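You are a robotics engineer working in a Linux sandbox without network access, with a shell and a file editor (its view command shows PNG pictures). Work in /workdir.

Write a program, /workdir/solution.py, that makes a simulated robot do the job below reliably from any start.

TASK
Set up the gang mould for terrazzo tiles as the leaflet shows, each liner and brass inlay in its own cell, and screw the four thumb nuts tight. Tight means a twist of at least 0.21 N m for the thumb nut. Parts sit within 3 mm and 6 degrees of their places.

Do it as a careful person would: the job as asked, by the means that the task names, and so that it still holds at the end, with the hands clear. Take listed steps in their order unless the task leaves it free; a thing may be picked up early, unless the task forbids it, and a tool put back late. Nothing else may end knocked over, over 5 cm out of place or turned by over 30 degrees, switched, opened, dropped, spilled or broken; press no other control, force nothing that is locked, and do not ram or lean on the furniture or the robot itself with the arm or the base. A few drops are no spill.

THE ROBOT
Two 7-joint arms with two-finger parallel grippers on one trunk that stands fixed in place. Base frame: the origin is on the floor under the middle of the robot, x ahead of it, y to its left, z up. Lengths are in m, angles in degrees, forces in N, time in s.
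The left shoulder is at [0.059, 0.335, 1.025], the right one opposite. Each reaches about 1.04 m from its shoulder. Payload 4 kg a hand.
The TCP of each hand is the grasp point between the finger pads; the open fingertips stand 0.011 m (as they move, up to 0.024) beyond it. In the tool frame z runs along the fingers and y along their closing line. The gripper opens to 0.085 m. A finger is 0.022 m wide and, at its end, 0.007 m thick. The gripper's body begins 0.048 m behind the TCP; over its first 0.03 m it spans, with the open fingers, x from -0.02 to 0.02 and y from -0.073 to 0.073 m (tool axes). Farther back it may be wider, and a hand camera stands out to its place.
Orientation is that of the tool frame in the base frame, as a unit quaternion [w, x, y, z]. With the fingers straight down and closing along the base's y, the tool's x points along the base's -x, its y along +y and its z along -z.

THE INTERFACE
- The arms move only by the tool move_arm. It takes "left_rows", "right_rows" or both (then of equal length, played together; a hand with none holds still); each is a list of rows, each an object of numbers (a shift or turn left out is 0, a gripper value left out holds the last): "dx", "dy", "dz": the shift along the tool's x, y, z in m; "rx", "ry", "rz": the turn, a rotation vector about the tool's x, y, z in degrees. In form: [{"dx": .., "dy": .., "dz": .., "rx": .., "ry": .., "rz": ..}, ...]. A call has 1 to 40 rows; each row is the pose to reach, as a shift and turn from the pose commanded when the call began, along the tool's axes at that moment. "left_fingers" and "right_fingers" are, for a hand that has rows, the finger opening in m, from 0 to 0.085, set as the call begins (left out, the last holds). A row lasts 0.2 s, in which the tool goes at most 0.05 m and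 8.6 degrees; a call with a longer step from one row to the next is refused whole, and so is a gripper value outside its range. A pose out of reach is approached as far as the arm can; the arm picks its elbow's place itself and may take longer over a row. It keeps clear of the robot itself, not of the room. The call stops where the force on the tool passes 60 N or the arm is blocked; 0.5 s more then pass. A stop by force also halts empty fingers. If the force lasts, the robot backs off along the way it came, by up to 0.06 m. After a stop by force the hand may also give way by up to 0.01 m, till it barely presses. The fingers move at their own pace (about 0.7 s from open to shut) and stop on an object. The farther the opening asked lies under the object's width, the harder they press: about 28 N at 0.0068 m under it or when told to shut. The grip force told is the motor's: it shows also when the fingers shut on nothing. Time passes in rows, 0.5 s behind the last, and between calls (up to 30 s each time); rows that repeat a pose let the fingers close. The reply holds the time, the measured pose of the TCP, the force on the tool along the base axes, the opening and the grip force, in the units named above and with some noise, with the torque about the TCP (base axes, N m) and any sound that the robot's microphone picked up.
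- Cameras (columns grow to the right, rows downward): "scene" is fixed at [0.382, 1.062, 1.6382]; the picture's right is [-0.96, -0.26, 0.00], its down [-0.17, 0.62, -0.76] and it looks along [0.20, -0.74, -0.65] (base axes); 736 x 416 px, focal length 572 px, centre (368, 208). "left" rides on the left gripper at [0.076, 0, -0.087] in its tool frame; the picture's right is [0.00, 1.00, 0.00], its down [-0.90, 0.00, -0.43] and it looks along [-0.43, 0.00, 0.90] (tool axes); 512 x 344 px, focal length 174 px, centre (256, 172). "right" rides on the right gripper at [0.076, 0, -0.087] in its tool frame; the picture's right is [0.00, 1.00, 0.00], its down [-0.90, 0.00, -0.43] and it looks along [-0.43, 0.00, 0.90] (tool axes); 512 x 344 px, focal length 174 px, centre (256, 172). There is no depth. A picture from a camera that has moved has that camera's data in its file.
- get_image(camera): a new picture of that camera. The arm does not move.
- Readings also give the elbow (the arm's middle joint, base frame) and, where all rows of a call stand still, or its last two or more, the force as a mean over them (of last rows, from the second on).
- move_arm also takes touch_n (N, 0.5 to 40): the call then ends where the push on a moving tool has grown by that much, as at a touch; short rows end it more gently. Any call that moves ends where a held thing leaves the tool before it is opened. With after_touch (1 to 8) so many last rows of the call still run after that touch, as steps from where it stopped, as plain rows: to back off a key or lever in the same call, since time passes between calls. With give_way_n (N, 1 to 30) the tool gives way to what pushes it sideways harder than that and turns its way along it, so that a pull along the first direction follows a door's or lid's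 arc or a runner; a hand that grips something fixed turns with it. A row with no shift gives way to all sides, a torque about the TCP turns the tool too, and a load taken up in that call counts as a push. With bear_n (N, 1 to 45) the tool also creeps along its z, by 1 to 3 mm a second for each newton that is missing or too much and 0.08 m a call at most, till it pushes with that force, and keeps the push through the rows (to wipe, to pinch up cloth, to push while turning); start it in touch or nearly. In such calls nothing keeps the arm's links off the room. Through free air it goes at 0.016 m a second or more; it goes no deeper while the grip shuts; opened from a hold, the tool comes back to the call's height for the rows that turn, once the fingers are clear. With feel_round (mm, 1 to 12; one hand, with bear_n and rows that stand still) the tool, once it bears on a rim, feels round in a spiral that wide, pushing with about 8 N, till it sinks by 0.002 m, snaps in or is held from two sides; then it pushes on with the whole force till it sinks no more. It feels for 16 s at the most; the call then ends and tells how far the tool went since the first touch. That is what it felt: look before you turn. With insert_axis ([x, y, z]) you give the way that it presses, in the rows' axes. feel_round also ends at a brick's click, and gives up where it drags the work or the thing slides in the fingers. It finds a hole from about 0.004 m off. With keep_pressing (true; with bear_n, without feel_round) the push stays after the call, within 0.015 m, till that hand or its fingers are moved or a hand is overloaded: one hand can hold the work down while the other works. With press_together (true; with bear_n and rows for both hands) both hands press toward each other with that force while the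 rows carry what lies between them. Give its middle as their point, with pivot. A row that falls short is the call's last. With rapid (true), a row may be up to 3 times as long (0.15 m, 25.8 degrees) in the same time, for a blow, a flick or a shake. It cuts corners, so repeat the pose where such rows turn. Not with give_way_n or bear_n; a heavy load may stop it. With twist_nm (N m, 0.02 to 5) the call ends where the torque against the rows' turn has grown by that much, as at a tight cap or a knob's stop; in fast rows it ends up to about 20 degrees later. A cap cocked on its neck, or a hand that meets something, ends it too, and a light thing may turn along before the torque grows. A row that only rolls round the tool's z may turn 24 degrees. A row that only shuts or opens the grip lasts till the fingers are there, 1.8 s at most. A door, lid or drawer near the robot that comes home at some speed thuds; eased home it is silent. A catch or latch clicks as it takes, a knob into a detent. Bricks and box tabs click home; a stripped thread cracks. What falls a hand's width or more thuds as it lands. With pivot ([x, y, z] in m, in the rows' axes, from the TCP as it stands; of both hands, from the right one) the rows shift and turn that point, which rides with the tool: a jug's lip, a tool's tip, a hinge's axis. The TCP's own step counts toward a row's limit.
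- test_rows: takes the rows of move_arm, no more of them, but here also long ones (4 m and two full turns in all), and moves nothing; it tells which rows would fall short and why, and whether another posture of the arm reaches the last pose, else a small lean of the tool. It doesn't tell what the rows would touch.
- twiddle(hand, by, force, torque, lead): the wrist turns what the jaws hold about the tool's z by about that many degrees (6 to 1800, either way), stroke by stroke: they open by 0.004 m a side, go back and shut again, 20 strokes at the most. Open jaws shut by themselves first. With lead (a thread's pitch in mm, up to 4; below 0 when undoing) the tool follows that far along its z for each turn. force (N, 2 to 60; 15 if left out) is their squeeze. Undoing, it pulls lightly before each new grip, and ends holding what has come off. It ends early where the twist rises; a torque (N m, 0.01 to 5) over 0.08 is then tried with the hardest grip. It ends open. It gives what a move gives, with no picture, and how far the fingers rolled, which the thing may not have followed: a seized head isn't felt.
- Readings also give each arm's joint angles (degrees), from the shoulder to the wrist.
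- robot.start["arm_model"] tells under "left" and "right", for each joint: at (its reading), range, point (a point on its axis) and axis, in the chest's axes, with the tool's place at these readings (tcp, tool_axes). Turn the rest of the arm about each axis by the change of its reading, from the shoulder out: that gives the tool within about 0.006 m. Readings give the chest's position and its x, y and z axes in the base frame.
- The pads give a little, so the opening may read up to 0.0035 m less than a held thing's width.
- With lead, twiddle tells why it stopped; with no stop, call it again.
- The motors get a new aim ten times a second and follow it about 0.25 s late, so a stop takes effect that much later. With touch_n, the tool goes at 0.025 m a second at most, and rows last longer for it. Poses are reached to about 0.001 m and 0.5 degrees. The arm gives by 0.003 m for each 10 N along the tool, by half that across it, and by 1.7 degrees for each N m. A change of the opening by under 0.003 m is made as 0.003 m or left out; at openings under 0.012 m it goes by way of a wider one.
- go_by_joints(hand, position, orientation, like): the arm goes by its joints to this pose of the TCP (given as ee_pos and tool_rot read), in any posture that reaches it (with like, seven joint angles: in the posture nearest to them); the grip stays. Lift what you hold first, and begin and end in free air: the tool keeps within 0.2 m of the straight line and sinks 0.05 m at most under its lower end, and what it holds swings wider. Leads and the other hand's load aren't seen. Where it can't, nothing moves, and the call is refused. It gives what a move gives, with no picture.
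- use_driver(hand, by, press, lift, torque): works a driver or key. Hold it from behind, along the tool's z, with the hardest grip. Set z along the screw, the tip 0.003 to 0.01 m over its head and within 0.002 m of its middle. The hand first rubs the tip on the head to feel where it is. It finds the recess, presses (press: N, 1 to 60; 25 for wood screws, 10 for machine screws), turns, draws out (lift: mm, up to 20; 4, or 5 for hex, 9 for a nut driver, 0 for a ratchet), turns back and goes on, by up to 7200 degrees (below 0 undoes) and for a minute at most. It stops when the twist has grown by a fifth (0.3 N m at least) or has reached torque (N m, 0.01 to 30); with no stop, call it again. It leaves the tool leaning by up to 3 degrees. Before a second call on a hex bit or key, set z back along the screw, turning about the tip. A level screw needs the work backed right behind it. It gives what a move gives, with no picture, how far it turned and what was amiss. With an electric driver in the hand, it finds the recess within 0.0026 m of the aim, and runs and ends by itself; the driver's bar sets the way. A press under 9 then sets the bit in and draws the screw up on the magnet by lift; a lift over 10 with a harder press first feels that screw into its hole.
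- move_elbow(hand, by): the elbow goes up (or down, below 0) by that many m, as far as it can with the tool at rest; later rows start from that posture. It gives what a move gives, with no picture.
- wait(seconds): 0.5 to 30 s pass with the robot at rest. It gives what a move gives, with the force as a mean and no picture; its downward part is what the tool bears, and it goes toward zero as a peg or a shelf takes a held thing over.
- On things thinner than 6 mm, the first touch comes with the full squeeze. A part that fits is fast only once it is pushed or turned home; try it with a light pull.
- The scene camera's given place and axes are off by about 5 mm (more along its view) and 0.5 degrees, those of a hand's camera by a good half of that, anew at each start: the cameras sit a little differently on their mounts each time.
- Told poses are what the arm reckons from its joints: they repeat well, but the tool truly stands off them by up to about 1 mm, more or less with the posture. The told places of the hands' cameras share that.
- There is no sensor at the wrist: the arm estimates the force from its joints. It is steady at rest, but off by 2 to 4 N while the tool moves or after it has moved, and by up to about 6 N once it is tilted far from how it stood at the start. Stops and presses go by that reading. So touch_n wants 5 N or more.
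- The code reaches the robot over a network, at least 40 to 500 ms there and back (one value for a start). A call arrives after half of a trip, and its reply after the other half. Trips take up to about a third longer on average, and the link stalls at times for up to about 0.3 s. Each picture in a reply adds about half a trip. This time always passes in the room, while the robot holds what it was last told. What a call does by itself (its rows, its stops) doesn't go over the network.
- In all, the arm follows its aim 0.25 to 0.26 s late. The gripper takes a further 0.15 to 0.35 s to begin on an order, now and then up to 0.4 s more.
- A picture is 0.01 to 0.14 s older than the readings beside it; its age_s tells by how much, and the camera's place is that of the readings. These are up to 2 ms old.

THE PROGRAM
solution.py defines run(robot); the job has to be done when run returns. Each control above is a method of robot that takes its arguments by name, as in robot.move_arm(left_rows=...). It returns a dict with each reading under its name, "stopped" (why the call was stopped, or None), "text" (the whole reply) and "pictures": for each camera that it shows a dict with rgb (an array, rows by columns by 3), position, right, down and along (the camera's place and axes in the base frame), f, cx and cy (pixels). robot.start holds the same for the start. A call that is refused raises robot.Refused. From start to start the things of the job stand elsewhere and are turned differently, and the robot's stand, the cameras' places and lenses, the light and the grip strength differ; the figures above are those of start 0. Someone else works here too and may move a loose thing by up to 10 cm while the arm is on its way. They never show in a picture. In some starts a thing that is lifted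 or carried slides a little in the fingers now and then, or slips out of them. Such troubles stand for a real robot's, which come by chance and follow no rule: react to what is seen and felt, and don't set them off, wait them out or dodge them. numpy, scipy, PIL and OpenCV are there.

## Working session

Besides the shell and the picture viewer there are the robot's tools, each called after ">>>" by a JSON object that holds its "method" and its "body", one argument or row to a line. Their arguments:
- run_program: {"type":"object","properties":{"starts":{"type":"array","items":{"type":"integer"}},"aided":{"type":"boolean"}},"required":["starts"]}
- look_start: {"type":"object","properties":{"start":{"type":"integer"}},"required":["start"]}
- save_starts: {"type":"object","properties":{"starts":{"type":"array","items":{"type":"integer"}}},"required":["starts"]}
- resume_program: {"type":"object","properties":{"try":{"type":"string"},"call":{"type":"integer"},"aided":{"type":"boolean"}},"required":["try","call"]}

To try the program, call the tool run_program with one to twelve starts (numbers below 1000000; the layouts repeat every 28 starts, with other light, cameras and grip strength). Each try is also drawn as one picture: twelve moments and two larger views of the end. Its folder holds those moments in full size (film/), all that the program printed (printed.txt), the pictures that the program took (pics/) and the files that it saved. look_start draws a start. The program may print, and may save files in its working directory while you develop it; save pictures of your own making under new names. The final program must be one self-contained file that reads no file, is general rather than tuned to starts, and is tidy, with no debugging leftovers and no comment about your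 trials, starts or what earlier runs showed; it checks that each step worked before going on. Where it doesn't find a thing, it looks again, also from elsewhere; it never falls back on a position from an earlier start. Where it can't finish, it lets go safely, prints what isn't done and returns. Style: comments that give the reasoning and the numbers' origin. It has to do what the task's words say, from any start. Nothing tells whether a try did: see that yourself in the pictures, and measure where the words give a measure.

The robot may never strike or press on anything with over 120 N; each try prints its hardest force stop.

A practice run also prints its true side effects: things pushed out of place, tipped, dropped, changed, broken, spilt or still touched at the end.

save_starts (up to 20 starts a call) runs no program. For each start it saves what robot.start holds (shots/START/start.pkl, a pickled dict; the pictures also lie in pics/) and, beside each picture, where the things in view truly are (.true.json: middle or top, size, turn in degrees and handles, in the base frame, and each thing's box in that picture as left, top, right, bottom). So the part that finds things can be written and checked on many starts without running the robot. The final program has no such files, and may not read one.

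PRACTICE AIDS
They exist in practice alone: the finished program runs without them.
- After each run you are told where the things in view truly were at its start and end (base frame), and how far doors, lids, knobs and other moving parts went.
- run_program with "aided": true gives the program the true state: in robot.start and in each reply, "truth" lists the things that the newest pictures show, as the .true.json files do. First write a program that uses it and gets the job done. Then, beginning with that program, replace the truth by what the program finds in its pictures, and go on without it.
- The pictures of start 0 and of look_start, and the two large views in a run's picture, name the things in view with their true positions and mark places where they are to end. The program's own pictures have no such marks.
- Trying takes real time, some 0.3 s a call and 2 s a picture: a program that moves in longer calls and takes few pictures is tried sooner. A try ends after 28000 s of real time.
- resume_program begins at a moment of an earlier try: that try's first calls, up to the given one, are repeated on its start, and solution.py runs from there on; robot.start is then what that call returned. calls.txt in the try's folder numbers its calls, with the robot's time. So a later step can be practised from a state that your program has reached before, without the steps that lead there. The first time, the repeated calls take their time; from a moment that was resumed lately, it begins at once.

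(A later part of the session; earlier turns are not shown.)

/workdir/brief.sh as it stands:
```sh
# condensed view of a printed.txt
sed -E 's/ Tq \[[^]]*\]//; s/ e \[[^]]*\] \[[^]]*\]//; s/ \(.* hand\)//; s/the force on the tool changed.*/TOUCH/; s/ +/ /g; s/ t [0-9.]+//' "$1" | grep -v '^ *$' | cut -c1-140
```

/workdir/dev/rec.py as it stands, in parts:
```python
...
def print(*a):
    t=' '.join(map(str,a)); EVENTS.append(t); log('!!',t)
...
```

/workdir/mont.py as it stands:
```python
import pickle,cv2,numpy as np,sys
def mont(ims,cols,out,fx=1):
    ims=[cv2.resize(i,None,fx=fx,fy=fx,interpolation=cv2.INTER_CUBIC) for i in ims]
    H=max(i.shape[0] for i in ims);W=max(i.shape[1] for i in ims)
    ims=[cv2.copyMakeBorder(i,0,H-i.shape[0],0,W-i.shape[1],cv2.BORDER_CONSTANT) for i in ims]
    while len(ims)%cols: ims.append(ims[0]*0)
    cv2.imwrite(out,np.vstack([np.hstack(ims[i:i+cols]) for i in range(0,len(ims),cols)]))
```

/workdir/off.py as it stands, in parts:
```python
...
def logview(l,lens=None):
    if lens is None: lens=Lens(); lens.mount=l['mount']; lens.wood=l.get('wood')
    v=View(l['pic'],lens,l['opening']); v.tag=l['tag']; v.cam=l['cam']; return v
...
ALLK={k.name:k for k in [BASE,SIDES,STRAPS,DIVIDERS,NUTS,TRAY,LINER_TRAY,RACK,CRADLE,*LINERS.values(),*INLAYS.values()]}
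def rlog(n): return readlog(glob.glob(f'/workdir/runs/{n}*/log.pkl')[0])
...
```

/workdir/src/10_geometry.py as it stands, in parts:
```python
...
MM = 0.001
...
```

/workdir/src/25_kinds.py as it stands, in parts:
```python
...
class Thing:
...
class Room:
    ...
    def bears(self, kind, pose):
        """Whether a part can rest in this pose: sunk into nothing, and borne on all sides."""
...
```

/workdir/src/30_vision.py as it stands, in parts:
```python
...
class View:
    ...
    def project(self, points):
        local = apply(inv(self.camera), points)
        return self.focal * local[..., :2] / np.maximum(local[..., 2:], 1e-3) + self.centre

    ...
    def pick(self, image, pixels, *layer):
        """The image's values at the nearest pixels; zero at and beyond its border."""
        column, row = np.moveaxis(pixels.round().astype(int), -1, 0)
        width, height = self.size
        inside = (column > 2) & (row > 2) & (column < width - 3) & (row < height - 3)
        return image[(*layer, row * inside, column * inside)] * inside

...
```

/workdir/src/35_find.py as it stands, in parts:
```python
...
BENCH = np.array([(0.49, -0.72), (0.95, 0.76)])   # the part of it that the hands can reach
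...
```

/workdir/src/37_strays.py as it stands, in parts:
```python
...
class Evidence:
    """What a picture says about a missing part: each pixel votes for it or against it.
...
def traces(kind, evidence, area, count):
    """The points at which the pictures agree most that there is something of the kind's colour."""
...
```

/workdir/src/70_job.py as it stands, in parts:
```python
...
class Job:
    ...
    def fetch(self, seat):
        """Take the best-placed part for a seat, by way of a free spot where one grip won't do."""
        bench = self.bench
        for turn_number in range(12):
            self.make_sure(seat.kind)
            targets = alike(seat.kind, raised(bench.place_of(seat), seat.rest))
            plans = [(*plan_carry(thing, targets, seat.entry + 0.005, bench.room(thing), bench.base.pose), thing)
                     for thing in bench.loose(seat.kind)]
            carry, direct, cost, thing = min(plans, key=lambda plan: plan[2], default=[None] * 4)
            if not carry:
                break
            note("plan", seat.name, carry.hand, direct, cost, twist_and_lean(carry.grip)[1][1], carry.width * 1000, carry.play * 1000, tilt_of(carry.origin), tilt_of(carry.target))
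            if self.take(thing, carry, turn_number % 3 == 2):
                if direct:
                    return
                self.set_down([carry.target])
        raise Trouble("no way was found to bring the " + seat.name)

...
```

```bash
cd /workdir; for s in 0 7 8; do echo "== $s"; grep '^!!' runs/030_start$s/trace.txt | cut -c4-150 | sed 's/the commanded pose is now.*//; s/no way was found to bring/NOWAY/'; done | head -150
```

```text
== 0
   ex 38 red liner [531. -81. 754.] red tilt 14 true ('red', [-0.0, 0.0, 1.0], 13)
   ex 48 square inlay [ 535. -178.  755.] squ tilt 21 true ('squ', [1.0, -1.0, 0.0], 22)
156 s: the arm fell short
   ex 89 red liner [531. -81. 754.] red tilt 14 true ('red', [-0.0, 0.0, 1.0], 13)
   ex 99 square inlay [ 535. -179.  755.] squ tilt 21 true ('squ', [1.0, -0.0, 0.0], 22)
287 s: the arm fell short
   ex 140 red liner [531. -81. 754.] red tilt 14 true ('red', [-0.0, 0.0, 1.0], 13)
   ex 150 square inlay [ 535. -178.  755.] squ tilt 19 true ('squ', [1.0, -1.0, -0.0], 22)
419 s: the arm fell short
   ex 191 red liner [531. -81. 754.] red tilt 14 true ('red', [-0.0, 0.0, 1.0], 13)
   ex 201 square inlay [ 535. -179.  755.] squ tilt 21 true ('squ', [1.0, -0.0, 0.0], 22)
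   ex 211 thumb nut [ 536. -360.  752.] thu tilt 37 true None
   ex 249 red liner [531. -81. 754.] red tilt 14 true ('red', [-0.0, 0.0, 1.0], 13)
   ex 259 square inlay [ 535. -178.  756.] squ tilt 19 true ('squ', [1.0, -1.0, -1.0], 22)
701 s: the arm fell short
   ex 300 red liner [531. -81. 754.] red tilt 14 true ('red', [-0.0, 0.0, 1.0], 13)
   ex 310 square inlay [ 535. -179.  755.] squ tilt 20 true ('squ', [1.0, -0.0, 0.0], 22)
   ex 320 thumb nut [ 536. -360.  752.] thu tilt 37 true None
   ex 358 red liner [531. -81. 754.] red tilt 14 true ('red', [-0.0, 0.0, 1.0], 13)
   ex 368 square inlay [ 535. -179.  755.] squ tilt 20 true ('squ', [1.0, -0.0, 0.0], 22)
982 s: the arm fell short
   ex 409 red liner [531. -81. 754.] red tilt 14 true ('red', [-0.0, 0.0, 1.0], 13)
   ex 419 square inlay [ 535. -179.  755.] squ tilt 21 true ('squ', [1.0, -0.0, 0.0], 22)
1112 s: the arm fell short
== 7
   ex 39 red liner [524. 103. 753.] red tilt 13 true ('red', [1.0, 1.0, -0.0], 13)
   ex 49 yellow liner [534. 185. 756.] yel tilt 12 true ('red', [-9.0, -81.0, -3.0], 13)
   ex 62 round inlay [ 537. -152.  755.] rou tilt 24 true ('rou', [0.0, 1.0, 1.0], 24)
   ex 72 thumb nut [797. -93. 751.] NOTHING true None
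210 s: the arm fell short
   ex 114 red liner [524. 104. 753.] red tilt 13 true ('red', [1.0, 0.0, -0.0], 13)
   ex 124 yellow liner [534. 185. 755.] yel tilt 12 true ('red', [-9.0, -81.0, -2.0], 13)
   ex 137 round inlay [ 537. -152.  755.] rou tilt 24 true ('rou', [0.0, 1.0, 1.0], 24)
364 s: the arm fell short
   ex 179 red liner [524. 103. 753.] red tilt 13 true ('red', [1.0, 1.0, -0.0], 13)
   ex 189 yellow liner [534. 185. 755.] yel tilt 12 true ('red', [-9.0, -81.0, -2.0], 13)
   ex 200 round inlay [ 537. -152.  755.] rou tilt 24 true ('rou', [0.0, 1.0, 1.0], 24)
   ex 210 thumb nut [ 537. -270.  752.] thu tilt 42 true None
   ex 249 red liner [524. 103. 753.] red tilt 13 true ('red', [1.0, 1.0, -0.0], 13)
   ex 259 yellow liner [534. 185. 756.] yel tilt 12 true ('red', [-9.0, -81.0, -3.0], 13)
   ex 270 round inlay [ 537. -152.  755.] rou tilt 24 true ('rou', [0.0, 1.0, 1.0], 24)
   ex 280 thumb nut [ 537. -270.  752.] thu tilt 42 true None
983 s #413: TEST DROP of yellow liner at 2/3
REFUSED go_by_joints it found no way there; nothing moved
   ex 449 round inlay [ 536. -152.  755.] rou tilt 24 true ('rou', [1.0, 1.0, 1.0], 24)
   ex 459 thumb nut [ 537. -270.  752.] thu tilt 42 true None
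   ex 472 yellow liner [579. 119. 757.] yel tilt 0 true ('gre', [147.0, 15.0, 0.0], 0)
1166 s #499: TEST DROP of round inlay at 0/9
   ex 534 thumb nut [ 537. -270.  752.] thu tilt 42 true None
   ex 544 round inlay [559. -93. 758.] rou tilt 0 true ('rou', [0.0, 1.0, -0.0], 0)
1309 s #569: the fingers did not close on the square inlay
1365 s #599: the arm fell short
   ex 637 square inlay [ 646. -201.  758.] squ tilt 0 true ('squ', [0.0, 1.0, 0.0], 0)
   ex 647 thumb nut [ 537. -270.  752.] thu tilt 41 true None
1504 s #661: TEST DROP of square inlay at 2/14
   ex 698 thumb nut [ 537. -270.  752.] thu tilt 42 true None
   ex 708 square inlay [ 660. -123.  758.] squ tilt 0 true ('squ', [-0.0, 1.0, -0.0], 0)
1714 s #748: TEST DROP of hexagon inlay at 7/16
   ex 784 thumb nut [ 537. -270.  752.] thu tilt 41 true None
   ex 795 hexagon inlay [ 792. -584.  794.] NOTHING true ('hex', [-86.0, 582.0, -38.0], 90)
   ex 803 hexagon inlay [ 832. -614.  794.] NOTHING true ('hex', [-126.0, 612.0, -38.0], 90)
   ex 810 hexagon inlay [ 872. -644.  762.] NOTHING true ('hex', [-166.0, 642.0, -6.0], 90)
   ex 864 thumb nut [ 537. -270.  752.] thu tilt 41 true None
   ex 873 hexagon inlay [ 822. -592.  786.] NOTHING true ('hex', [-116.0, 590.0, -30.0], 90)
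   ex 880 hexagon inlay [ 860. -626.  770.] NOTHING true ('hex', [-154.0, 624.0, -14.0], 90)
   ex 889 hexagon inlay [ 890. -666.  746.] NOTHING true ('hex', [-184.0, 664.0, 10.0], 90)
   ex 927 thumb nut [ 537. -270.  752.] thu tilt 41 true None
   ex 936 hexagon inlay [ 874. -640.  762.] NOTHING true ('hex', [-168.0, 638.0, -6.0], 90)
   ex 945 hexagon inlay [ 904. -680.  746.] NOTHING true ('hex', [-198.0, 678.0, 10.0], 90)
   ex 953 hexagon inlay [ 874. -588.  746.] NOTHING true ('hex', [-168.0, 586.0, 10.0], 90)
2238 s #953: NOWAY the hexagon inlay
2291 s #982: the arm fell short
   ex 1019 hexagon inlay [ 579. -669.  757.] NOTHING true ('hex', [127.0, 667.0, -1.0], 90)
2381 s #1022: the arm fell short
GAVE UP hexagon inlay
2412 s #1036: TEST DROP of divider at 8/12
2456 s #1064: the arm fell short
   ex 1102 thumb nut [ 537. -270.  752.] thu tilt 42 true None
   ex 1115 divider [687. 217. 784.] div tilt 90 true ('div', [0.0, -0.0, -1.0], 90)
2689 s #1178: TEST DROP of divider at 1/12
   ex 1215 thumb nut [ 537. -270.  752.] thu tilt 41 true None
   ex 1225 divider [645. -21. 753.] div tilt 87 true ('div', [-0.0, 1.0, 0.0], 86)
2875 s #1266: stopped in row 14 (left hand): the force on the tool changed by as much as was asked; the commanded pose now lies on the row's line, 
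2922 s #1296: the arm fell short
   ex 1334 divider [645. -21. 753.] div tilt 87 true ('div', [-0.0, 1.0, 0.0], 86)
   ex 1344 thumb nut [ 537. -270.  752.] thu tilt 41 true None
3045 s #1351: stopped in row 15 (left hand): the force on the tool changed by as much as was asked; the commanded pose now lies on the row's line, 
   ex 1390 divider [645. -21. 753.] div tilt 87 true ('div', [-0.0, 1.0, 0.0], 86)
3133 s #1393: the arm fell short
GAVE UP divider 5
3194 s #1424: TEST DROP of strap at 9/11
   ex 1459 divider [645. -21. 753.] div tilt 87 true ('div', [-0.0, 1.0, 0.0], 86)
3270 s #1462: the arm fell short
   ex 1500 divider [645. -21. 753.] div tilt 87 true ('div', [-0.0, 1.0, 0.0], 86)
3358 s #1503: the arm fell short
   ex 1541 divider [646. -20. 753.] div tilt 87 true ('div', [-1.0, 0.0, 0.0], 86)
3447 s #1544: the arm fell short
GAVE UP strap, plain side
3474 s #1555: stopped in row 3 (left hand): the held thing left the tool; 
   ex 1590 divider [645. -21. 753.] div tilt 87 true ('div', [-0.0, 1.0, 0.0], 86)
   ex 1600 thumb nut [ 652. -251.  756.] thu tilt 0 true None
   ex 1610 thumb nut [ 537. -270.  752.] thu tilt 41 true None
3721 s #1684: the thumb nut 1 does not go in
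   ex 1731 divider [645. -21. 752.] div tilt 87 true ('div', [-0.0, 1.0, 1.0], 86)
   ex 1741 thumb nut [ 537. -269.  752.] thu tilt 41 true None
== 8
   ex 38 red liner [ 521. -140.  753.] red tilt 14 true ('red', [2.0, 1.0, 0.0], 15)
   ex 48 hexagon inlay [ 837. -418.  753.] hex tilt 18 true ('hex', [1.0, 0.0, 2.0], 18)
285 s #109: the hand did not get to the green liner
   ex 150 red liner [ 521. -140.  753.] red tilt 15 true ('red', [1.0, 1.0, 0.0], 15)
   ex 160 hexagon inlay [ 837. -418.  753.] hex tilt 18 true ('hex', [1.0, 0.0, 2.0], 18)
   ex 170 green liner [ 591. -154.  754.] gre tilt 0 true ('gre', [1.0, 0.0, 1.0], 0)
557 s #233: TEST DROP of blue liner at 0/9
   ex 269 hexagon inlay [ 837. -418.  753.] hex tilt 18 true ('hex', [1.0, 0.0, 2.0], 18)
   ex 280 blue liner [571.  50. 755.] blu tilt 0 true ('blu', [0.0, -1.0, 1.0], 0)
725 s #310: TEST DROP of yellow liner at 6/22
   ex 345 hexagon inlay [ 837. -418.  753.] hex tilt 17 true ('hex', [1.0, 0.0, 2.0], 18)
   ex 355 yellow liner [626. -10. 756.] yel tilt 0 true ('gre', [105.0, -43.0, 1.0], 0)
900 s #385: TEST DROP of round inlay at 6/10
   ex 421 hexagon inlay [ 837. -419.  753.] hex tilt 18 true ('hex', [2.0, 1.0, 2.0], 18)
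   ex 431 divider [ 731. -296.  769.] div tilt 12 true ('div', [1.0, 1.0, 1.0], 11)
   ex 441 round inlay [728. 714. 746.] NOTHING true ('rou', [-4.0, -928.0, 14.0], 180)
   ex 451 round inlay [ 898. -692.  746.] NOTHING true ('hex', [-59.0, 274.0, 9.0], 18)
   ex 461 round inlay [788. 584. 746.] NOTHING true ('rou', [-64.0, -798.0, 14.0], 180)
   ex 514 hexagon inlay [ 837. -419.  753.] hex tilt 18 true ('hex', [2.0, 1.0, 2.0], 18)
   ex 524 divider [ 731. -295.  769.] div tilt 12 true ('div', [1.0, 0.0, 1.0], 11)
   ex 533 round inlay [ 801. -697.  758.] NOTHING true ('hex', [38.0, 279.0, -3.0], 18)
   ex 542 round inlay [ 900. -692.  746.] NOTHING true ('hex', [-61.0, 274.0, 9.0], 18)
   ex 551 round inlay [ 856. -666.  778.] NOTHING true ('hex', [-17.0, 248.0, -23.0], 18)
   ex 558 round inlay [ 786. -692.  746.] NOTHING true ('hex', [53.0, 274.0, 9.0], 18)
   ex 596 hexagon inlay [ 837. -418.  753.] hex tilt 17 true ('hex', [2.0, 0.0, 2.0], 18)
   ex 606 divider [ 731. -296.  769.] div tilt 11 true ('div', [1.0, 1.0, 1.0], 11)
REFUSED go_by_joints it found no way there; nothing moved
1525 s #615: the arm fell short
1526 s #616: the arm fell short
1527 s #617: the arm fell short
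GAVE UP round inlay
1558 s #630: TEST DROP of square inlay at 5/8
   ex 666 hexagon inlay [ 837. -418.  753.] hex tilt 18 true ('hex', [2.0, 0.0, 2.0], 18)
   ex 676 divider [ 731. -295.  769.] div tilt 12 true ('div', [1.0, 0.0, 1.0], 11)
   ex 687 strap [685. 279. 761.] str tilt 0 true ('cla', [0.0, -0.0, 0.0], 0)
   ex 697 square inlay [ 837. -675.  756.] NOTHING true ('hex', [2.0, 257.0, -1.0], 18)
   ex 707 square inlay [728. 714. 746.] NOTHING true ('rou', [-2.0, -928.0, 14.0], 180)
   ex 717 square inlay [ 900. -690.  746.] NOTHING true ('hex', [-61.0, 272.0, 9.0], 18)
   ex 727 square inlay [784. 584. 746.] NOTHING true ('rou', [-58.0, -798.0, 14.0], 180)
   ex 780 hexagon inlay [ 837. -418.  753.] hex tilt 18 true ('hex', [2.0, 0.0, 2.0], 18)
   ex 790 divider [ 731. -296.  769.] div tilt 11 true ('div', [1.0, 1.0, 1.0], 11)
   ex 799 square inlay [ 900. -690.  746.] NOTHING true ('hex', [-61.0, 272.0, 9.0], 18)
   ex 808 square inlay [ 854. -670.  770.] NOTHING true ('hex', [-15.0, 252.0, -15.0], 18)
```

```bash
cd /workdir && (grep '^!!' runs/030_start7/trace.txt | tail -n +90; echo; grep '^!!' runs/030_start8/trace.txt | tail -n +46) | cut -c4-130 | sed 's/the commanded pose is now.*//; s/no way was found to bring/NOWAY/' | grep -v "hexagon inlay \[ 837\|divider \[ 731\|divider \[64\|nut \[ 537\|inlay \[ [789].. \?\. -[56]\|inlay \[7... [57]" ; cat rp.sh; bash rp.sh 030_start0 49 52 left | cut -c1-420
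```

```text
   ex 874 strap [685. 279. 761.] str tilt 0 true ('cla', [0.0, 0.0, 0.0], 0)
   ex 902 square inlay [806. 746. 746.] NOTHING true ('rou', [-80.0, -960.0, 14.0], 180)
2361 s #902: NOWAY the square inlay
REFUSED go_by_joints it found no way there; nothing moved
   ex 1166 square inlay [802. 746. 746.] NOTHING true ('rou', [-76.0, -960.0, 14.0], 180)
GAVE UP square inlay
3366 s #1257: TEST DROP of divider at 5/12
   ex 1293 divider [ 733. -298.  769.] div tilt 7 true ('div', [1.0, 0.0, 1.0], 5)
   ex 1303 divider [830. 576. 770.] NOTHING true ('div', [-102.0, -717.0, 2.0], 0)
   ex 1311 divider [872. 686. 746.] NOTHING true ('div', [-144.0, -827.0, 26.0], 0)
   ex 1320 divider [876. 596. 754.] NOTHING true ('div', [-148.0, -737.0, 18.0], 0)
   ex 1375 divider [838. 574. 786.] NOTHING true ('div', [-110.0, -715.0, -14.0], 0)
   ex 1382 divider [856. 674. 762.] NOTHING true ('div', [-128.0, -815.0, 10.0], 0)
   ex 1390 divider [882. 602. 746.] NOTHING true ('div', [-154.0, -743.0, 26.0], 0)
   ex 1428 strap [684. 279. 761.] str tilt 0 true ('cla', [1.0, 0.0, 0.0], 0)
   ex 1437 divider [868. 592. 762.] NOTHING true ('div', [-140.0, -733.0, 10.0], 0)
   ex 1445 divider [914. 614. 746.] NOTHING true ('div', [-186.0, -755.0, 26.0], 0)
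   ex 1453 divider [878. 692. 746.] NOTHING true ('div', [-150.0, -833.0, 26.0], 0)
3934 s #1482: TEST DROP of divider at 2/12
   ex 1518 divider [826. 576. 794.] NOTHING true ('div', [-96.0, -658.0, -22.0], 0)
   ex 1527 divider [886. 580. 746.] NOTHING true ('div', [-156.0, -662.0, 26.0], 0)
   ex 1538 divider [ 797. -253.  755.] div tilt 71 true ('div', [2.0, 0.0, 2.0], 73)
   ex 1592 divider [ 797. -253.  756.] div tilt 71 true ('div', [2.0, 0.0, 1.0], 73)
   ex 1602 divider [826. 576. 794.] NOTHING true ('div', [-96.0, -658.0, -22.0], 0)
   ex 1612 divider [886. 580. 746.] NOTHING true ('div', [-156.0, -662.0, 26.0], 0)
   ex 1619 divider [880. 696. 746.] NOTHING true ('div', [-150.0, -778.0, 26.0], 0)
   ex 1654 divider [ 797. -253.  756.] div tilt 71 true ('div', [2.0, 0.0, 1.0], 73)
   ex 1665 strap [685. 279. 761.] str tilt 0 true ('cla', [0.0, -0.0, 0.0], 0)
   ex 1674 divider [888. 582. 746.] NOTHING true ('div', [-158.0, -664.0, 26.0], 0)
   ex 1682 divider [884. 698. 746.] NOTHING true ('div', [-154.0, -780.0, 26.0], 0)
   ex 1691 divider [904. 632. 746.] NOTHING true ('div', [-174.0, -714.0, 26.0], 0)
4520 s #1696: the hand did not get to the divider
   ex 1737 divider [ 797. -253.  755.] div tilt 72 true ('div', [2.0, 0.0, 2.0], 73)
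   ex 1747 divider [816. 578. 794.] NOTHING true ('div', [-86.0, -660.0, -22.0], 0)
   ex 1755 divider [856. 608. 778.] NOTHING true ('div', [-126.0, -690.0, -6.0], 0)
   ex 1763 divider [896. 638. 746.] NOTHING true ('div', [-166.0, -720.0, 26.0], 0)
   ex 1816 divider [ 797. -253.  755.] div tilt 71 true ('div', [2.0, 0.0, 2.0], 73)
   ex 1826 divider [816. 578. 794.] NOTHING true ('div', [-86.0, -660.0, -22.0], 0)
   ex 1835 divider [856. 608. 778.] NOTHING true ('div', [-126.0, -690.0, -6.0], 0)
   ex 1843 divider [896. 638. 746.] NOTHING true ('div', [-166.0, -720.0, 26.0], 0)
   ex 1878 divider [ 797. -253.  755.] div tilt 71 true ('div', [2.0, 0.0, 2.0], 73)
   ex 1888 divider [870. 600. 778.] NOTHING true ('div', [-140.0, -682.0, -6.0], 0)
   ex 1896 divider [898. 642. 746.] NOTHING true ('div', [-168.0, -724.0, 26.0], 0)
   ex 1904 divider [884. 696. 746.] NOTHING true ('div', [-154.0, -778.0, 26.0], 0)
5178 s #1941: NOWAY the divider 5
   ex 1976 divider [ 737. -250.  770.] div tilt 0 true ('div', [2.0, 0.0, 1.0], 180)
5313 s #2006: TEST DROP of strap at 0/12
   ex 2042 strap [684. 231. 761.] str tilt 6 true ('cla', [1.0, -0.0, -0.0], 0)
5439 s #2070: TEST DROP of strap at 4/7
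   ex 2106 strap [751. 141. 756.] str tilt 6 true ('cla', [-1.0, -1.0, 4.0], 5)
5679 s #2169: TEST DROP of thumb nut at 7/14
   ex 2207 thumb nut [ 761. -237.  755.] thu tilt 4 true None
5807 s #2237: TEST DROP of thumb nut at 3/9
   ex 2275 thumb nut [ 722. -366.  756.] thu tilt 0 true None
5922 s #2300: stopped in row 15 (right hand): the force on the tool changed by as much as was asked; the commanded pose now lie
5967 s #2332: the hand did not get to the thumb nut
6014 s #2365: stopped in row 15 (right hand): the force on the tool changed by as much as was asked; the commanded pose now lie
6059 s #2397: stopped in row 14 (right hand): the force on the tool changed by as much as was asked; the commanded pose now lie
GAVE UP thumb nut 4
# rp.sh RUN FROM TO : condensed replies
awk -v a=$2 -v b=$3 '/^# /{on=($2>=a&&$2<=b)} on' runs/$1/replies.txt | grep -v 'joint angles\|elbow\|chest\|tool_rot\|ft_torque' | awk -v h=$4 '/^#/{print ""; print; next} {if(h!="" && $0 ~ "^"h) next; printf "%s | ", $0}' | sed 's/left_//g; s/right_//g; s/gripper_//g' | cut -c1-420
echo

# 49 move_arm {'rows': (3, [0.1, -0.1, -50.2, 0.0, -0.0, -0.0])} 
 time_s: 146.2 | ee_pos: [0.5355, -0.1785, 0.8889] | force: [-0.8, -2.2, 0.1] | width: 0.0853 | force: 0.1 | right joints allow a turn about the tool's z of: [210.0, -240.0] | 
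# 50 go_by_joints {'hand': 'right', 'position': [0.4821686542151186, -0.3563048058292195, 0.8904799272715984], 'orientation': [np.float64(0.33820540508103625), np.float64(-0.08189960831908932), np.float64(0.936116806662859), np.float64(-0.05093998836359472)], 'like': [-3.565419699607923, 17.491377873958623, 0.0, 144.42350467676226, -179.99999999999997, 21.914882550720908, 13.5654196996079]} 
 time_s: 155.1 | ee_pos: [0.4818, -0.3567, 0.8903] | force: [-1.1, -3.1, 2.3] | width: 0.0853 | force: 0.0 | 
# 51 move_arm {'fingers': 0.085, 'rows': (3, [30.8, 7.9, 38.4, -0.0, -0.0, 0.0])} 
 time_s: 156.2 | ee_pos: [0.4827, -0.3565, 0.8789] | force: [-1.6, -2.7, 1.4] | width: 0.0853 | force: 0.0 | right hand out of reach, approached as far as the arm can: row 1 (row 1: joint 4, 5 at its end (1 is at the shoulder); short by 0.013 m and 0.0 degrees) | right joints allow a turn about the tool's z of: [180.0, -180.0] | 
# 52 move_arm {'rows': (3, [-31.2, -7.5, -38.3, -0.0, -0.0, -0.0])} 
 time_s: 157.8 | ee_pos: [0.4834, -0.3565, 0.9282] | force: [-2.2, -1.7, 2.2] | width: 0.0853 | force: 0.0 | right joints allow a turn about the tool's z of: [180.0, -240.0] | 
```

```bash
cd /workdir && cat > cases.py <<'EOF'
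from off import *
_L={}
def logs(run):
    if run not in _L: _L.clear(); _L[run]=rlog(run)
    return _L[run]
def views_of(ls):
    lenses={}; V=[]
    for l in ls:
        v=logview(l,lenses.get(l['cam'])); lenses[l['cam']]=v.lens; v.n=l['n']; V.append(v)
    return V
def survey_after(run,n,count=12):
    L=logs(run); S=[i for i,l in enumerate(L) if abs(l['aim'][2,3]-.873)<1.5e-3 and not l.get('held') and l['n']>n][:count]
    return views_of([L[i] for i in S]),[Thing(ALLK[a],p) for a,p in L[min(S[-1]+1,len(L)-1)]['things']]
CASES=[('030_start7','hexagon inlay',748,(706,-2,756)),('030_start7','strap',1424,(694,185,787)),('030_start7','divider',1064,(687,217,783)),('030_start7','divider',1178,(645,-20,753)),
 ('030_start8','round inlay',385,(724,-214,760)),('030_start8','square inlay',630,(694,-219,766)),('030_start8','divider',1257,(741,89,744)),('030_start8','divider',1482,(799,-253,757)),
 ('029_start3','red liner',100,(718,-5,774))]
EOF
cat > t73.py <<'EOF'
from cases import *
ims=[]
for i in map(int,sys.argv[1:]):
    run,name,n,true=CASES[i]; k=ALLK[name]; true=np.array(true)*MM
    V,things=survey_after(run,n); things=[t for t in things if not(t.kind is k and np.linalg.norm(t.middle-true)<.015)]
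    E=[Evidence(v,k.colour,things) for v in V]
    print(i,name,[(int(np.linalg.norm(p[:3]-true)*1000),round(float(p[3]),2)) for p in traces(k,E,BENCH,8)])
    E.sort(key=lambda e:np.linalg.norm(e.view.eye-true)+(0 if e.view.pick(e.view.free,e.view.project(true)) else 1))
    for e in E[:3]:
        c=e.view.project(true).astype(int); sl=np.s_[max(c[1]-45,0):(c[1]+45),max(c[0]-50,0):(c[0]+50)]
        ims+=[e.view.rgb[sl][...,::-1].copy(),cv2.cvtColor((e.votes*127+128).astype(np.uint8),cv2.COLOR_GRAY2BGR)[sl]]
mont(ims,6,'v/a.png',2.4)
EOF
python3 t73.py 0 1 4 5 6 7
```

```text
0 hexagon inlay [(589, 1.0), (625, 1.0), (663, 1.0), (549, 1.0), (592, 0.99), (707, 0.99), (637, 0.99), (633, 0.99)]
1 strap [(215, 0.89), (737, 0.52), (761, 0.49), (123, 0.37), (108, 0.29), (58, 0.24), (670, 0.23), (741, 0.21)]
4 round inlay [(928, 0.97), (508, 0.95), (800, 0.92), (882, 0.91), (475, 0.9), (477, 0.86), (479, 0.84), (882, 0.84)]
5 square inlay [(933, 0.96), (518, 0.95), (808, 0.93), (889, 0.91), (476, 0.89), (471, 0.89), (906, 0.88), (469, 0.87)]
6 divider [(495, 1.0), (611, 0.99), (524, 0.99), (575, 0.97), (628, 0.97), (333, 0.95), (571, 0.92), (581, 0.91)]
7 divider [(830, 1.0), (837, 1.0), (5, 1.0), (943, 1.0), (883, 0.99), (906, 0.98), (969, 0.97), (971, 0.97)]
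```

View /workdir/v/a.png

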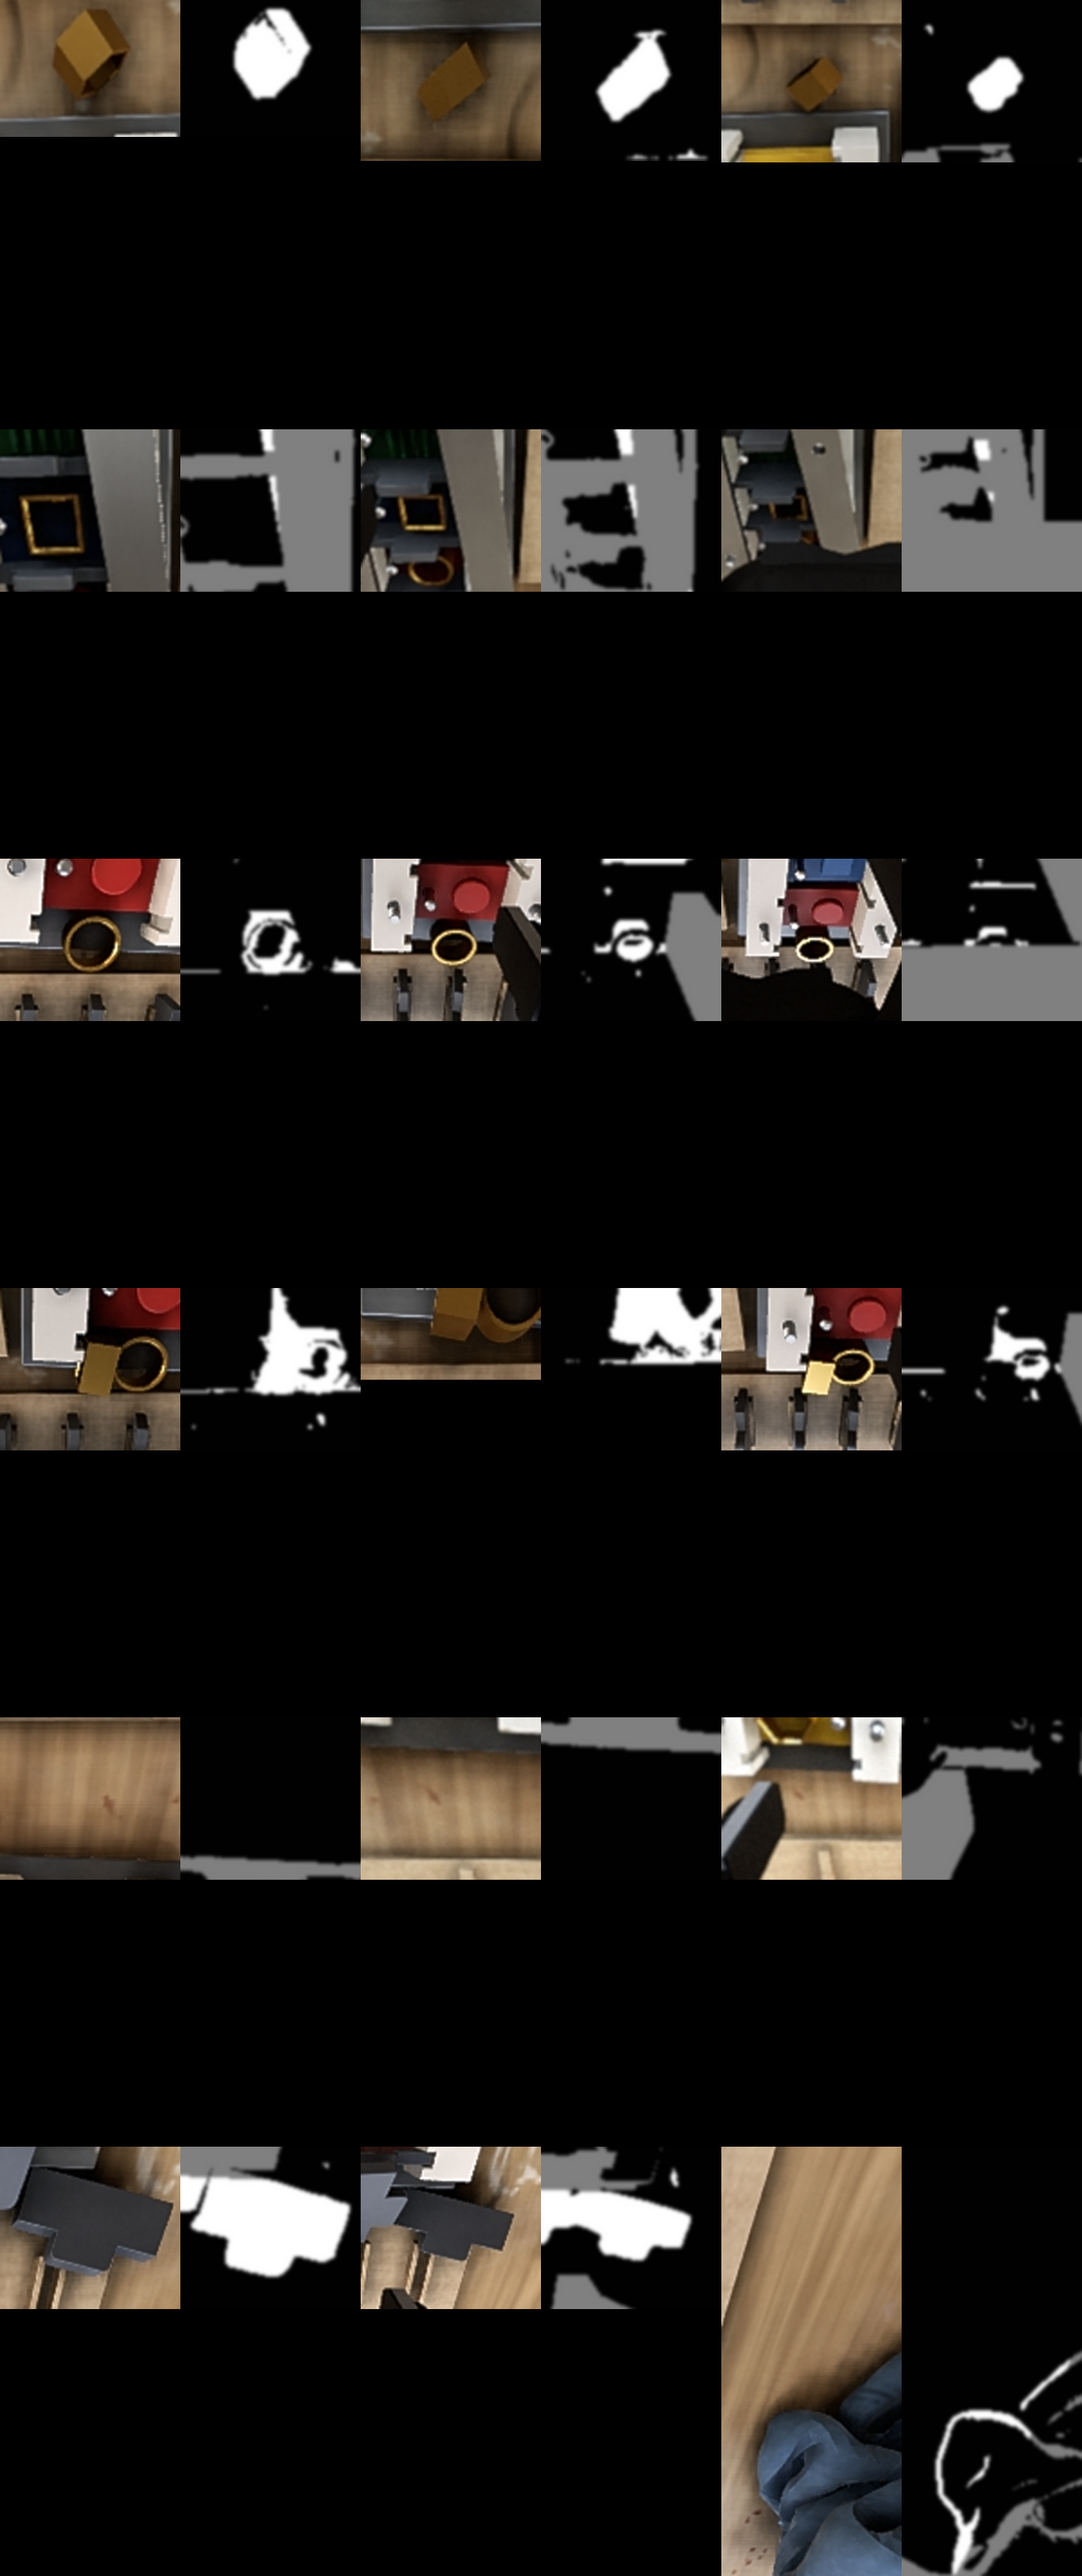

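```bash
cd /workdir && cat tr.sh; bash tr.sh 030_start7 1115 1178 | cut -c1-170; echo; bash tr.sh 030_start7 1225 1266 | cut -c1-170 | grep -v "held\|mould"; bash rp.sh 030_start7 1262 1266 right | cut -c1-300
```

```text
# tr.sh RUN FROM TO : condensed trace without strokes
bash brief.sh runs/$1/trace.txt | grep -v 'found\|^stroke' | sed -n "/$2/,/$3/p" | sed -E 's/ F \[[^]]*\]//; s/: it sank and bears.*/ SANK/; s/ cpu.*//' | awk '/look/{printf "%s", $3 " "; next}{print}' | cut -c1-130
1115  mould 0.43 0.43 12720 [ 0.15 0.16 0.07 0.04 0.01 -0.1 ]
 examined divider 0.41 0.02 [693.7 198.0 783.6] yaw -160.1 tilt 90.0
!! ex 1115 divider [687. 217. 784.] div tilt 90 true ('div', [0.0, -0.0, -1.0], 90)
 plan divider 1 left True 0.65 5.0 34.0 6.0 0.0 0.0
1117  confirm divider 0.43 0.38 [-0.4 0.27 0. 0. 0. 0.08]
gripped 34.0 l [633.1 -95. 803.4] w 34.0 38.4 
1121  held 0.42 0.42 0.27 [-0.67 -0.09 -0.07 0.05 0.06 -0.4 ]
1126  held 0.5 0.5 0.44 [ 0.4 -0.06 -0.73 -0.07 -0.09 0.24]
 mould 0.5 0.5 2623 [-0.01 0.12 0.43 0.01 0.04 0.09]
down -0.3 l [721.9 280.6 805.4] w 34.0 38.7 
1132  mould 0.5 0.5 2864 [ 0.13 0.17 0.4 0.01 0.03 -0.01]
 seated divider 1 0.29 0.46 217 [-0.71 -0.63 1.14 0.95 0.21 0.37]
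== checkpoint 9 call 1132
 plan divider 2 left False 15.18 65.0 78.8 6.0 90.0 0.0
1135  confirm divider 0.54 [-0.47 -0. -0.28 -0. 0.19 -0. ]
gripped 78.8 l [687.5 214.4 798.8] w 79.2 38.6 
1139  held 0.52 0.52 0.52 0.28 [ 0.78 0.18 -1.02 0.05 0.75 -0.01]
1144  held 0.57 0.57 0.55 [-0.36 0.04 -2.16 -0.01 -0.33 0.01]
set down 1.7 l [571. 25.9 771.9] w 79.2 38.9 11: TOUCH
 plan divider 2 left True 0.59 -0.0 34.0 6.0 0.0 0.0
1152  confirm divider 0.31 0.28 [-0.59 0.85 0. 0. 0. -0.01]
gripped 34.0 l [577.9 40.3 801.7] w 34.0 39.2 
1156  held 0.45 0.45 0.16 [-0.12 0.05 -0.12 0.03 -0. -0.07]
1161  held 0.56 0.56 0.36 [ 0.54 0.02 -0.83 0.05 -0.05 -0.1 ]
 mould 0.5 0.5 2700 [-0.01 -0.21 0.3 -0. 0.06 -0.01]
down -0.7 l [723.5 222.1 803.7] w 34.0 38.4 
1167  mould 0.51 0.51 3247 [-0.61 -0.24 0.36 0. 0.04 0.03]
 seated divider 2 0.31 0.61 221 [-1.09 0.23 0.72 -0.16 0.26 0.24]
== checkpoint 10 call 1167
 plan divider 3 left True 1.05 15.0 34.0 6.0 0.0 0.0
1169  confirm divider 0.37 0.33 [-0.31 0.48 0. 0. 0. -0.1 ]
gripped 34.0 l [681.5 -95. 804.5] w 34.0 38.6 
1173  held 0.39 0.39 0.26 [-0.37 -0.03 -0.07 -0.02 -0.08 0.05]
!! 2689 s #1178: TEST DROP of divider at 1/12

1225  examined divider 0.36 0.03 [655.3 -38.6 751.6] yaw 40.8 tilt 87.4
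!! ex 1225 divider [645. -21. 753.] div tilt 87 true ('div', [-0.0, 1.0, 0.0], 86)
 plan divider 3 left True 1.56 20.0 34.0 6.0 0.0 0.0
1228  confirm divider 0.42 0.39 [-0.32 0.44 0. 0. 0. 0.07]
gripped 34.0 l [729.9 -95.2 804.2] w 34.0 39.1 
down -0.1 l [725.1 167.9 805.9] w 34.0 39.0 
 seated divider 3 0.39 0.52 171 [-0.09 0.68 0.17 -0.02 -0.11 0.58]
== checkpoint 11 call 1243
 plan divider 4 left True 2.4 30.0 34.0 6.0 0.0 0.0
1245  confirm divider 0.53 0.46 [-0.36 -0.2 0. 0. 0. -0.42]
gripped 34.0 l [778.3 -95.2 804.3] w 34.0 38.6 
down 0.4 l [726.8 111.6 806.2] w 34.0 39.1 
 seated divider 4 0.33 0.44 154 [-0.2 0.63 -0.22 0.32 -0.15 0.14]
== checkpoint 12 call 1260
 plan divider 5 left False 11.56 -85.0 78.8 6.0 87.38 90.0
1264  confirm divider 0.39 [-0.44 0.05 0.86 0.2 0.96 0.05]
!! 2875 s #1266: stopped in row 14: TOUCH

# 1262 go_by_joints {'hand': 'left', 'position': [0.6562331660113051, -0.010719371441493528, 0.889559463234226], 'orientation': [np.float64(0.10034734503895652), np.float64(0.8592627647987751), np.float64(-0.5003472696513936), np.float64(-0.03536270813149152)], 'like': [24.781638212249057, 71.560512
 time_s: 2868.4 | ee_pos: [0.6564, -0.0108, 0.8891] | force: [1.8, 1.1, 0.8] | width: 0.0428 | force: 0.1 | 
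# 1263 move_arm {'fingers': 0.085, 'rows': (3, [3.7, -14.5, 47.7, 0.2, -0.0, 0.0])} 
 time_s: 2870.2 | ee_pos: [0.6625, -0.0132, 0.8402] | force: [0.8, 0.9, 0.7] | width: 0.0853 | force: 0.0 | left joints allow a turn about the tool's z of: [140.0, -210.0] | 
# 1264 get_image {'camera': 'left'} 
 taken | 
# 1265 move_arm {'fingers': 0.085, 'rows': (2, [-0.7, -0.2, 0.5, 0.0, 0.3, -0.9])} 
 time_s: 2871.7 | ee_pos: [0.6625, -0.0132, 0.8397] | force: [1.1, 0.5, 0.6] | width: 0.0853 | force: 0.0 | left joints allow a turn about the tool's z of: [140.0, -210.0] | 
# 1266 move_arm {'touch_n': 10, 'rows': (17, [-3.3, -0.0, 76.7, -0.0, 0.0, 0.0])} 
 time_s: 2875.2 | ee_pos: [0.6527, -0.0202, 0.7875] | force: [0.5, 0.0, 3.4] | width: 0.086 | force: 0.1 | left joints allow a turn about the tool's z of: [150.0, -220.0] | stopped in row 14 (left hand): the force on the tool changed by as much as was asked; the commanded pose now lies on the row's 
```

```bash
cd /workdir && bash tr.sh 030_start8 '^1691' '#1696' | cut -c1-170;  bash rp.sh 030_start8 1694 1696 left | cut -c1-400; bash tr.sh 030_start8 '^1904' 'checkpoint 13' | cut -c1-150 | grep -v traces;  bash tr.sh 030_start8 '^2275' '#2332' | cut -c1-150 | tail -9; bash rp.sh 030_start8 2300 2300 left | cut -c1-300; bash rp.sh 030_start8 612 616 right | cut -c1-400
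```

```text
# 1694 get_image {'camera': 'right'} 
 taken | 
# 1695 move_arm {'fingers': 0.085, 'rows': (2, [-0.0, -0.1, -0.4, -0.0, -0.0, -0.0])} 
 time_s: 4515.6 | ee_pos: [0.7928, -0.2451, 0.8394] | force: [0.3, -1.7, 0.5] | width: 0.0851 | force: 0.0 | right joints allow a turn about the tool's z of: [80.0, -280.0] | 
# 1696 move_arm {'touch_n': 10, 'rows': (16, [7.6, -0.1, 71.1, -0.0, -0.0, 0.0])} 
 time_s: 4519.6 | ee_pos: [0.7991, -0.247, 0.772] | force: [1.7, -2.0, 5.9] | width: 0.0855 | force: 0.1 | right joints allow a turn about the tool's z of: [80.0, -280.0] | 


# 2300 move_arm {'touch_n': 10, 'rows': (15, [-6.2, -0.2, 62.3, -0.0, -0.2, -0.1])} 
 time_s: 5922.1 | ee_pos: [0.7638, -0.238, 0.7861] | force: [1.9, -0.4, 2.7] | width: 0.0422 | force: 0.1 | right joints allow a turn about the tool's z of: [270.0, -100.0] | stopped in row 15 (right hand): the force on the tool changed by as much as was asked; the commanded pose now lies on the row


# 612 move_arm {'rows': (3, [-31.9, 2.9, -38.4, -0.0, -0.0, 0.0])} 
 time_s: 1517.2 | ee_pos: [0.6406, 0.2838, 0.8903] | force: [0.0, -0.4, 0.0] | width: 0.0851 | force: 0.1 | left joints allow a turn about the tool's z of: [260.0, -170.0] | 
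# 614 move_arm {'fingers': 0.085, 'rows': (21, [-0.5, -0.1, 42.1, 75.7, -1.8, 145.3])} 
 time_s: 1522.6 | ee_pos: [0.667, 0.2806, 0.8585] | force: [-1.1, -0.2, 0.9] | width: 0.0851 | force: 0.0 | left joints allow a turn about the tool's z of: [20.0, -340.0] | 
# 615 move_arm {'fingers': 0.085, 'rows': (14, [21.2, 3.0, 14.9, 14.4, 9.8, 100.6])} 
 time_s: 1524.7 | ee_pos: [0.6732, 0.2812, 0.851] | force: [-2.3, 0.9, 1.2] | width: 0.0851 | force: 0.1 | left hand out of reach, approached as far as the arm can: row 5 (row 5: joint 7 at its end (1 is at the shoulder); short by 0.002 m and 3.0 degrees) | left joints allow a turn about the tool's z of: [0.0, -350.0] | 
# 616 move_arm {'rows': (3, [-8.5, 0.8, -49.3, -0.0, -0.0, 0.0])} 
 time_s: 1525.8 | ee_pos: [0.6709, 0.281, 0.8757] | force: [-2.5, -0.4, 0.5] | width: 0.0851 | force: 0.1 | left hand out of reach, approached as far as the arm can: row 2 (row 2: joint 6, 7 at its end (1 is at the shoulder); short by 0.025 m and 0.0 degrees) | left joints allow a turn about the tool's z of: [0.0, -350.0] | 
```

```bash
cd /workdir && cat > tr.sh <<'EOF'
# tr.sh RUN FROM TO : condensed trace between two call numbers
bash brief.sh runs/$1/trace.txt | awk -v a=$2 -v b=$3 '/look/{n=$3+0} n>=a&&n<=b' | grep -v 'found\|^stroke\|traces' | sed -E 's/ F \[[^]]*\]//; s/: it sank and bears.*/ SANK/; s/ cpu.*//' | awk '/look/{printf "%s", $3 " "; next}{print}' | cut -c1-140
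EOF
bash tr.sh 030_start8 1691 1696; bash tr.sh 030_start8 1904 2000;  bash tr.sh 030_start8 2296 2332
```

```text
1691  examined divider 0.05 0.02 [916.6 645.4 746.7] yaw 123.7 tilt 140.6
!! ex 1691 divider [904. 632. 746.] NOTHING true ('div', [-174.0, -714.0, 26.0], 0)
 missing divider
 plan divider 4 right False 15.41 65.0 78.8 6.0 71.12 0.0
1694  confirm divider 0.52 [ 0.17 0.03 0.11 0. 0.02 -0.01]
!! 4520 s #1696: the hand did not get to the divider
1904  examined divider 0.07 0.02 [897.2 676.6 745.4] yaw 91.3 tilt 18.2
!! ex 1904 divider [884. 696. 746.] NOTHING true ('div', [-154.0, -778.0, 26.0], 0)
 missing divider
 plan divider 4 right False 15.41 65.0 78.8 6.0 71.35 0.0
1907  confirm divider 0.52 [ 0.38 -0.07 -0.12 -0.01 -0.11 0.04]
gripped 78.8 r [ 797.5 -246.1 768.9] w 79.0 19.7 
1911  held 0.6 0.6 0.6 0.47 [-0.37 -0.02 0.42 -0.1 -0.64 0.37]
1916  held 0.66 0.66 0.51 [-0.3 -0.03 -0.41 0.04 0.18 -0. ]
set down -1.5 r [774.6 175.8 765.3] w 79.0 19.6 
 plan divider 4 left True 2.11 20.0 34.0 6.0 0.0 0.0
1925  confirm divider 0.42 0.38 [-2.71 -0.18 0. 0. 0. -0.13]
gripped 34.0 l [783.9 178.4 804.6] w 33.8 19.7 
1929  held 0.52 0.52 0.26 [-0.08 -0.05 -0.03 -0.03 -0.1 -0.06]
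1934  held 0.49 0.49 0.52 [ 0.49 -0.06 -0.23 -0.03 1. -0.08]
 mould 0.5 0.5 2810 [ 1.12 -0.96 0.09 0.01 0.02 -0.18]
down 8.7 l [732.9 -20.7 815.4] w 33.8 19.3 12: TOUCH
felt -0.2 [-1.7 -0.2] l [730.3 -20.5 806.5] w 33.8 20.0 3 SANK
1941  mould 0.49 0.49 3167 [-0.21 0.59 0.16 0.01 0.02 0.12]
 seated divider 4 0.36 0.47 144 [ 0.87 0.2 0.76 -0.05 0.57 -0.19]
== checkpoint 12 call 1941
1943 1945 1947 1949 1951 1953 1956 1958 1960 1962 1964 1966  mould 0.56 0.56 8524 [-0.32 1.1 -0.24 -0.01 0. 0.17]
1970 1974 1976  mould 0.47 0.47 7915 [-0.91 -0.42 -0.68 0.02 -0. -0.13]
 examined divider 0.15 0.16 [736.8 -250.2 749.0] yaw -100.9 tilt 0.0
!! ex 1976 divider [ 737. -250. 770.] div tilt 0 true ('div', [2.0, 0.0, 1.0], 180)
 plan divider 5 right True 1.12 15.0 7.8 6.0 0.0 0.0
1978  confirm divider 0.3 0.26 [-0.1 0.75 0. 0. 0. 0.86]
gripped 7.8 r [ 736.9 -253.4 805.9] w 8.0 19.6 
1982  held 0.36 0.36 0.24 [ 0.9 0.1 -0. 0.02 -0. -0.08]
1987  held 0.51 0.51 0.38 [-0.08 -0.25 -0.3 -0.05 0.01 0.2 ]
 mould 0.53 0.53 3452 [ 1. -0.74 -0.49 0. -0.07 -0. ]
down 13.0 r [732. 33.3 820.9] w 8.0 19.7 8: TOUCH
felt 4.2 [ 1.1 -0.4] r [732.1 32.9 812.1] w 8.0 20.5 
1994  mould 0.54 0.54 3792 [-0.16 0.36 -0.56 0. -0.06 -0.23]
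 seated divider 5 0.36 0.48 165 [ 0.97 -0.06 0.12 -0.65 0.5 -0.72]
== checkpoint 13 call 1994
 plan strap, pin side left True 1.39 15.0 30.2 6.0 0.0 0.0
1998  confirm strap 0.53 0.46 [ 0.33 0.25 0. 0. 0. -0. ]
gripped 30.2 l [680.5 278.7 781.4] w 30.0 20.1 
2298  confirm thumb nut 0.58 0.48 [ 0.27 -0.36 -0.02 -0. -0.01 0.12]
!! 5922 s #2300: stopped in row 15: TOUCH
2305 2307 2309 2311 2313 2315 2318 2320 2322 2324 2326 2328  mould 0.52 0.52 8849 [ 0.78 0.23 -0.47 0.03 -0.03 0.03]
 plan thumb nut 4 right True 0.94 10.0 30.0 6.0 4.21 0.0
2330  confirm thumb nut 0.58 0.48 [-0.14 -0.25 -0.02 0.01 0.03 -0.38]
!! 5967 s #2332: the hand did not get to the thumb nut
```

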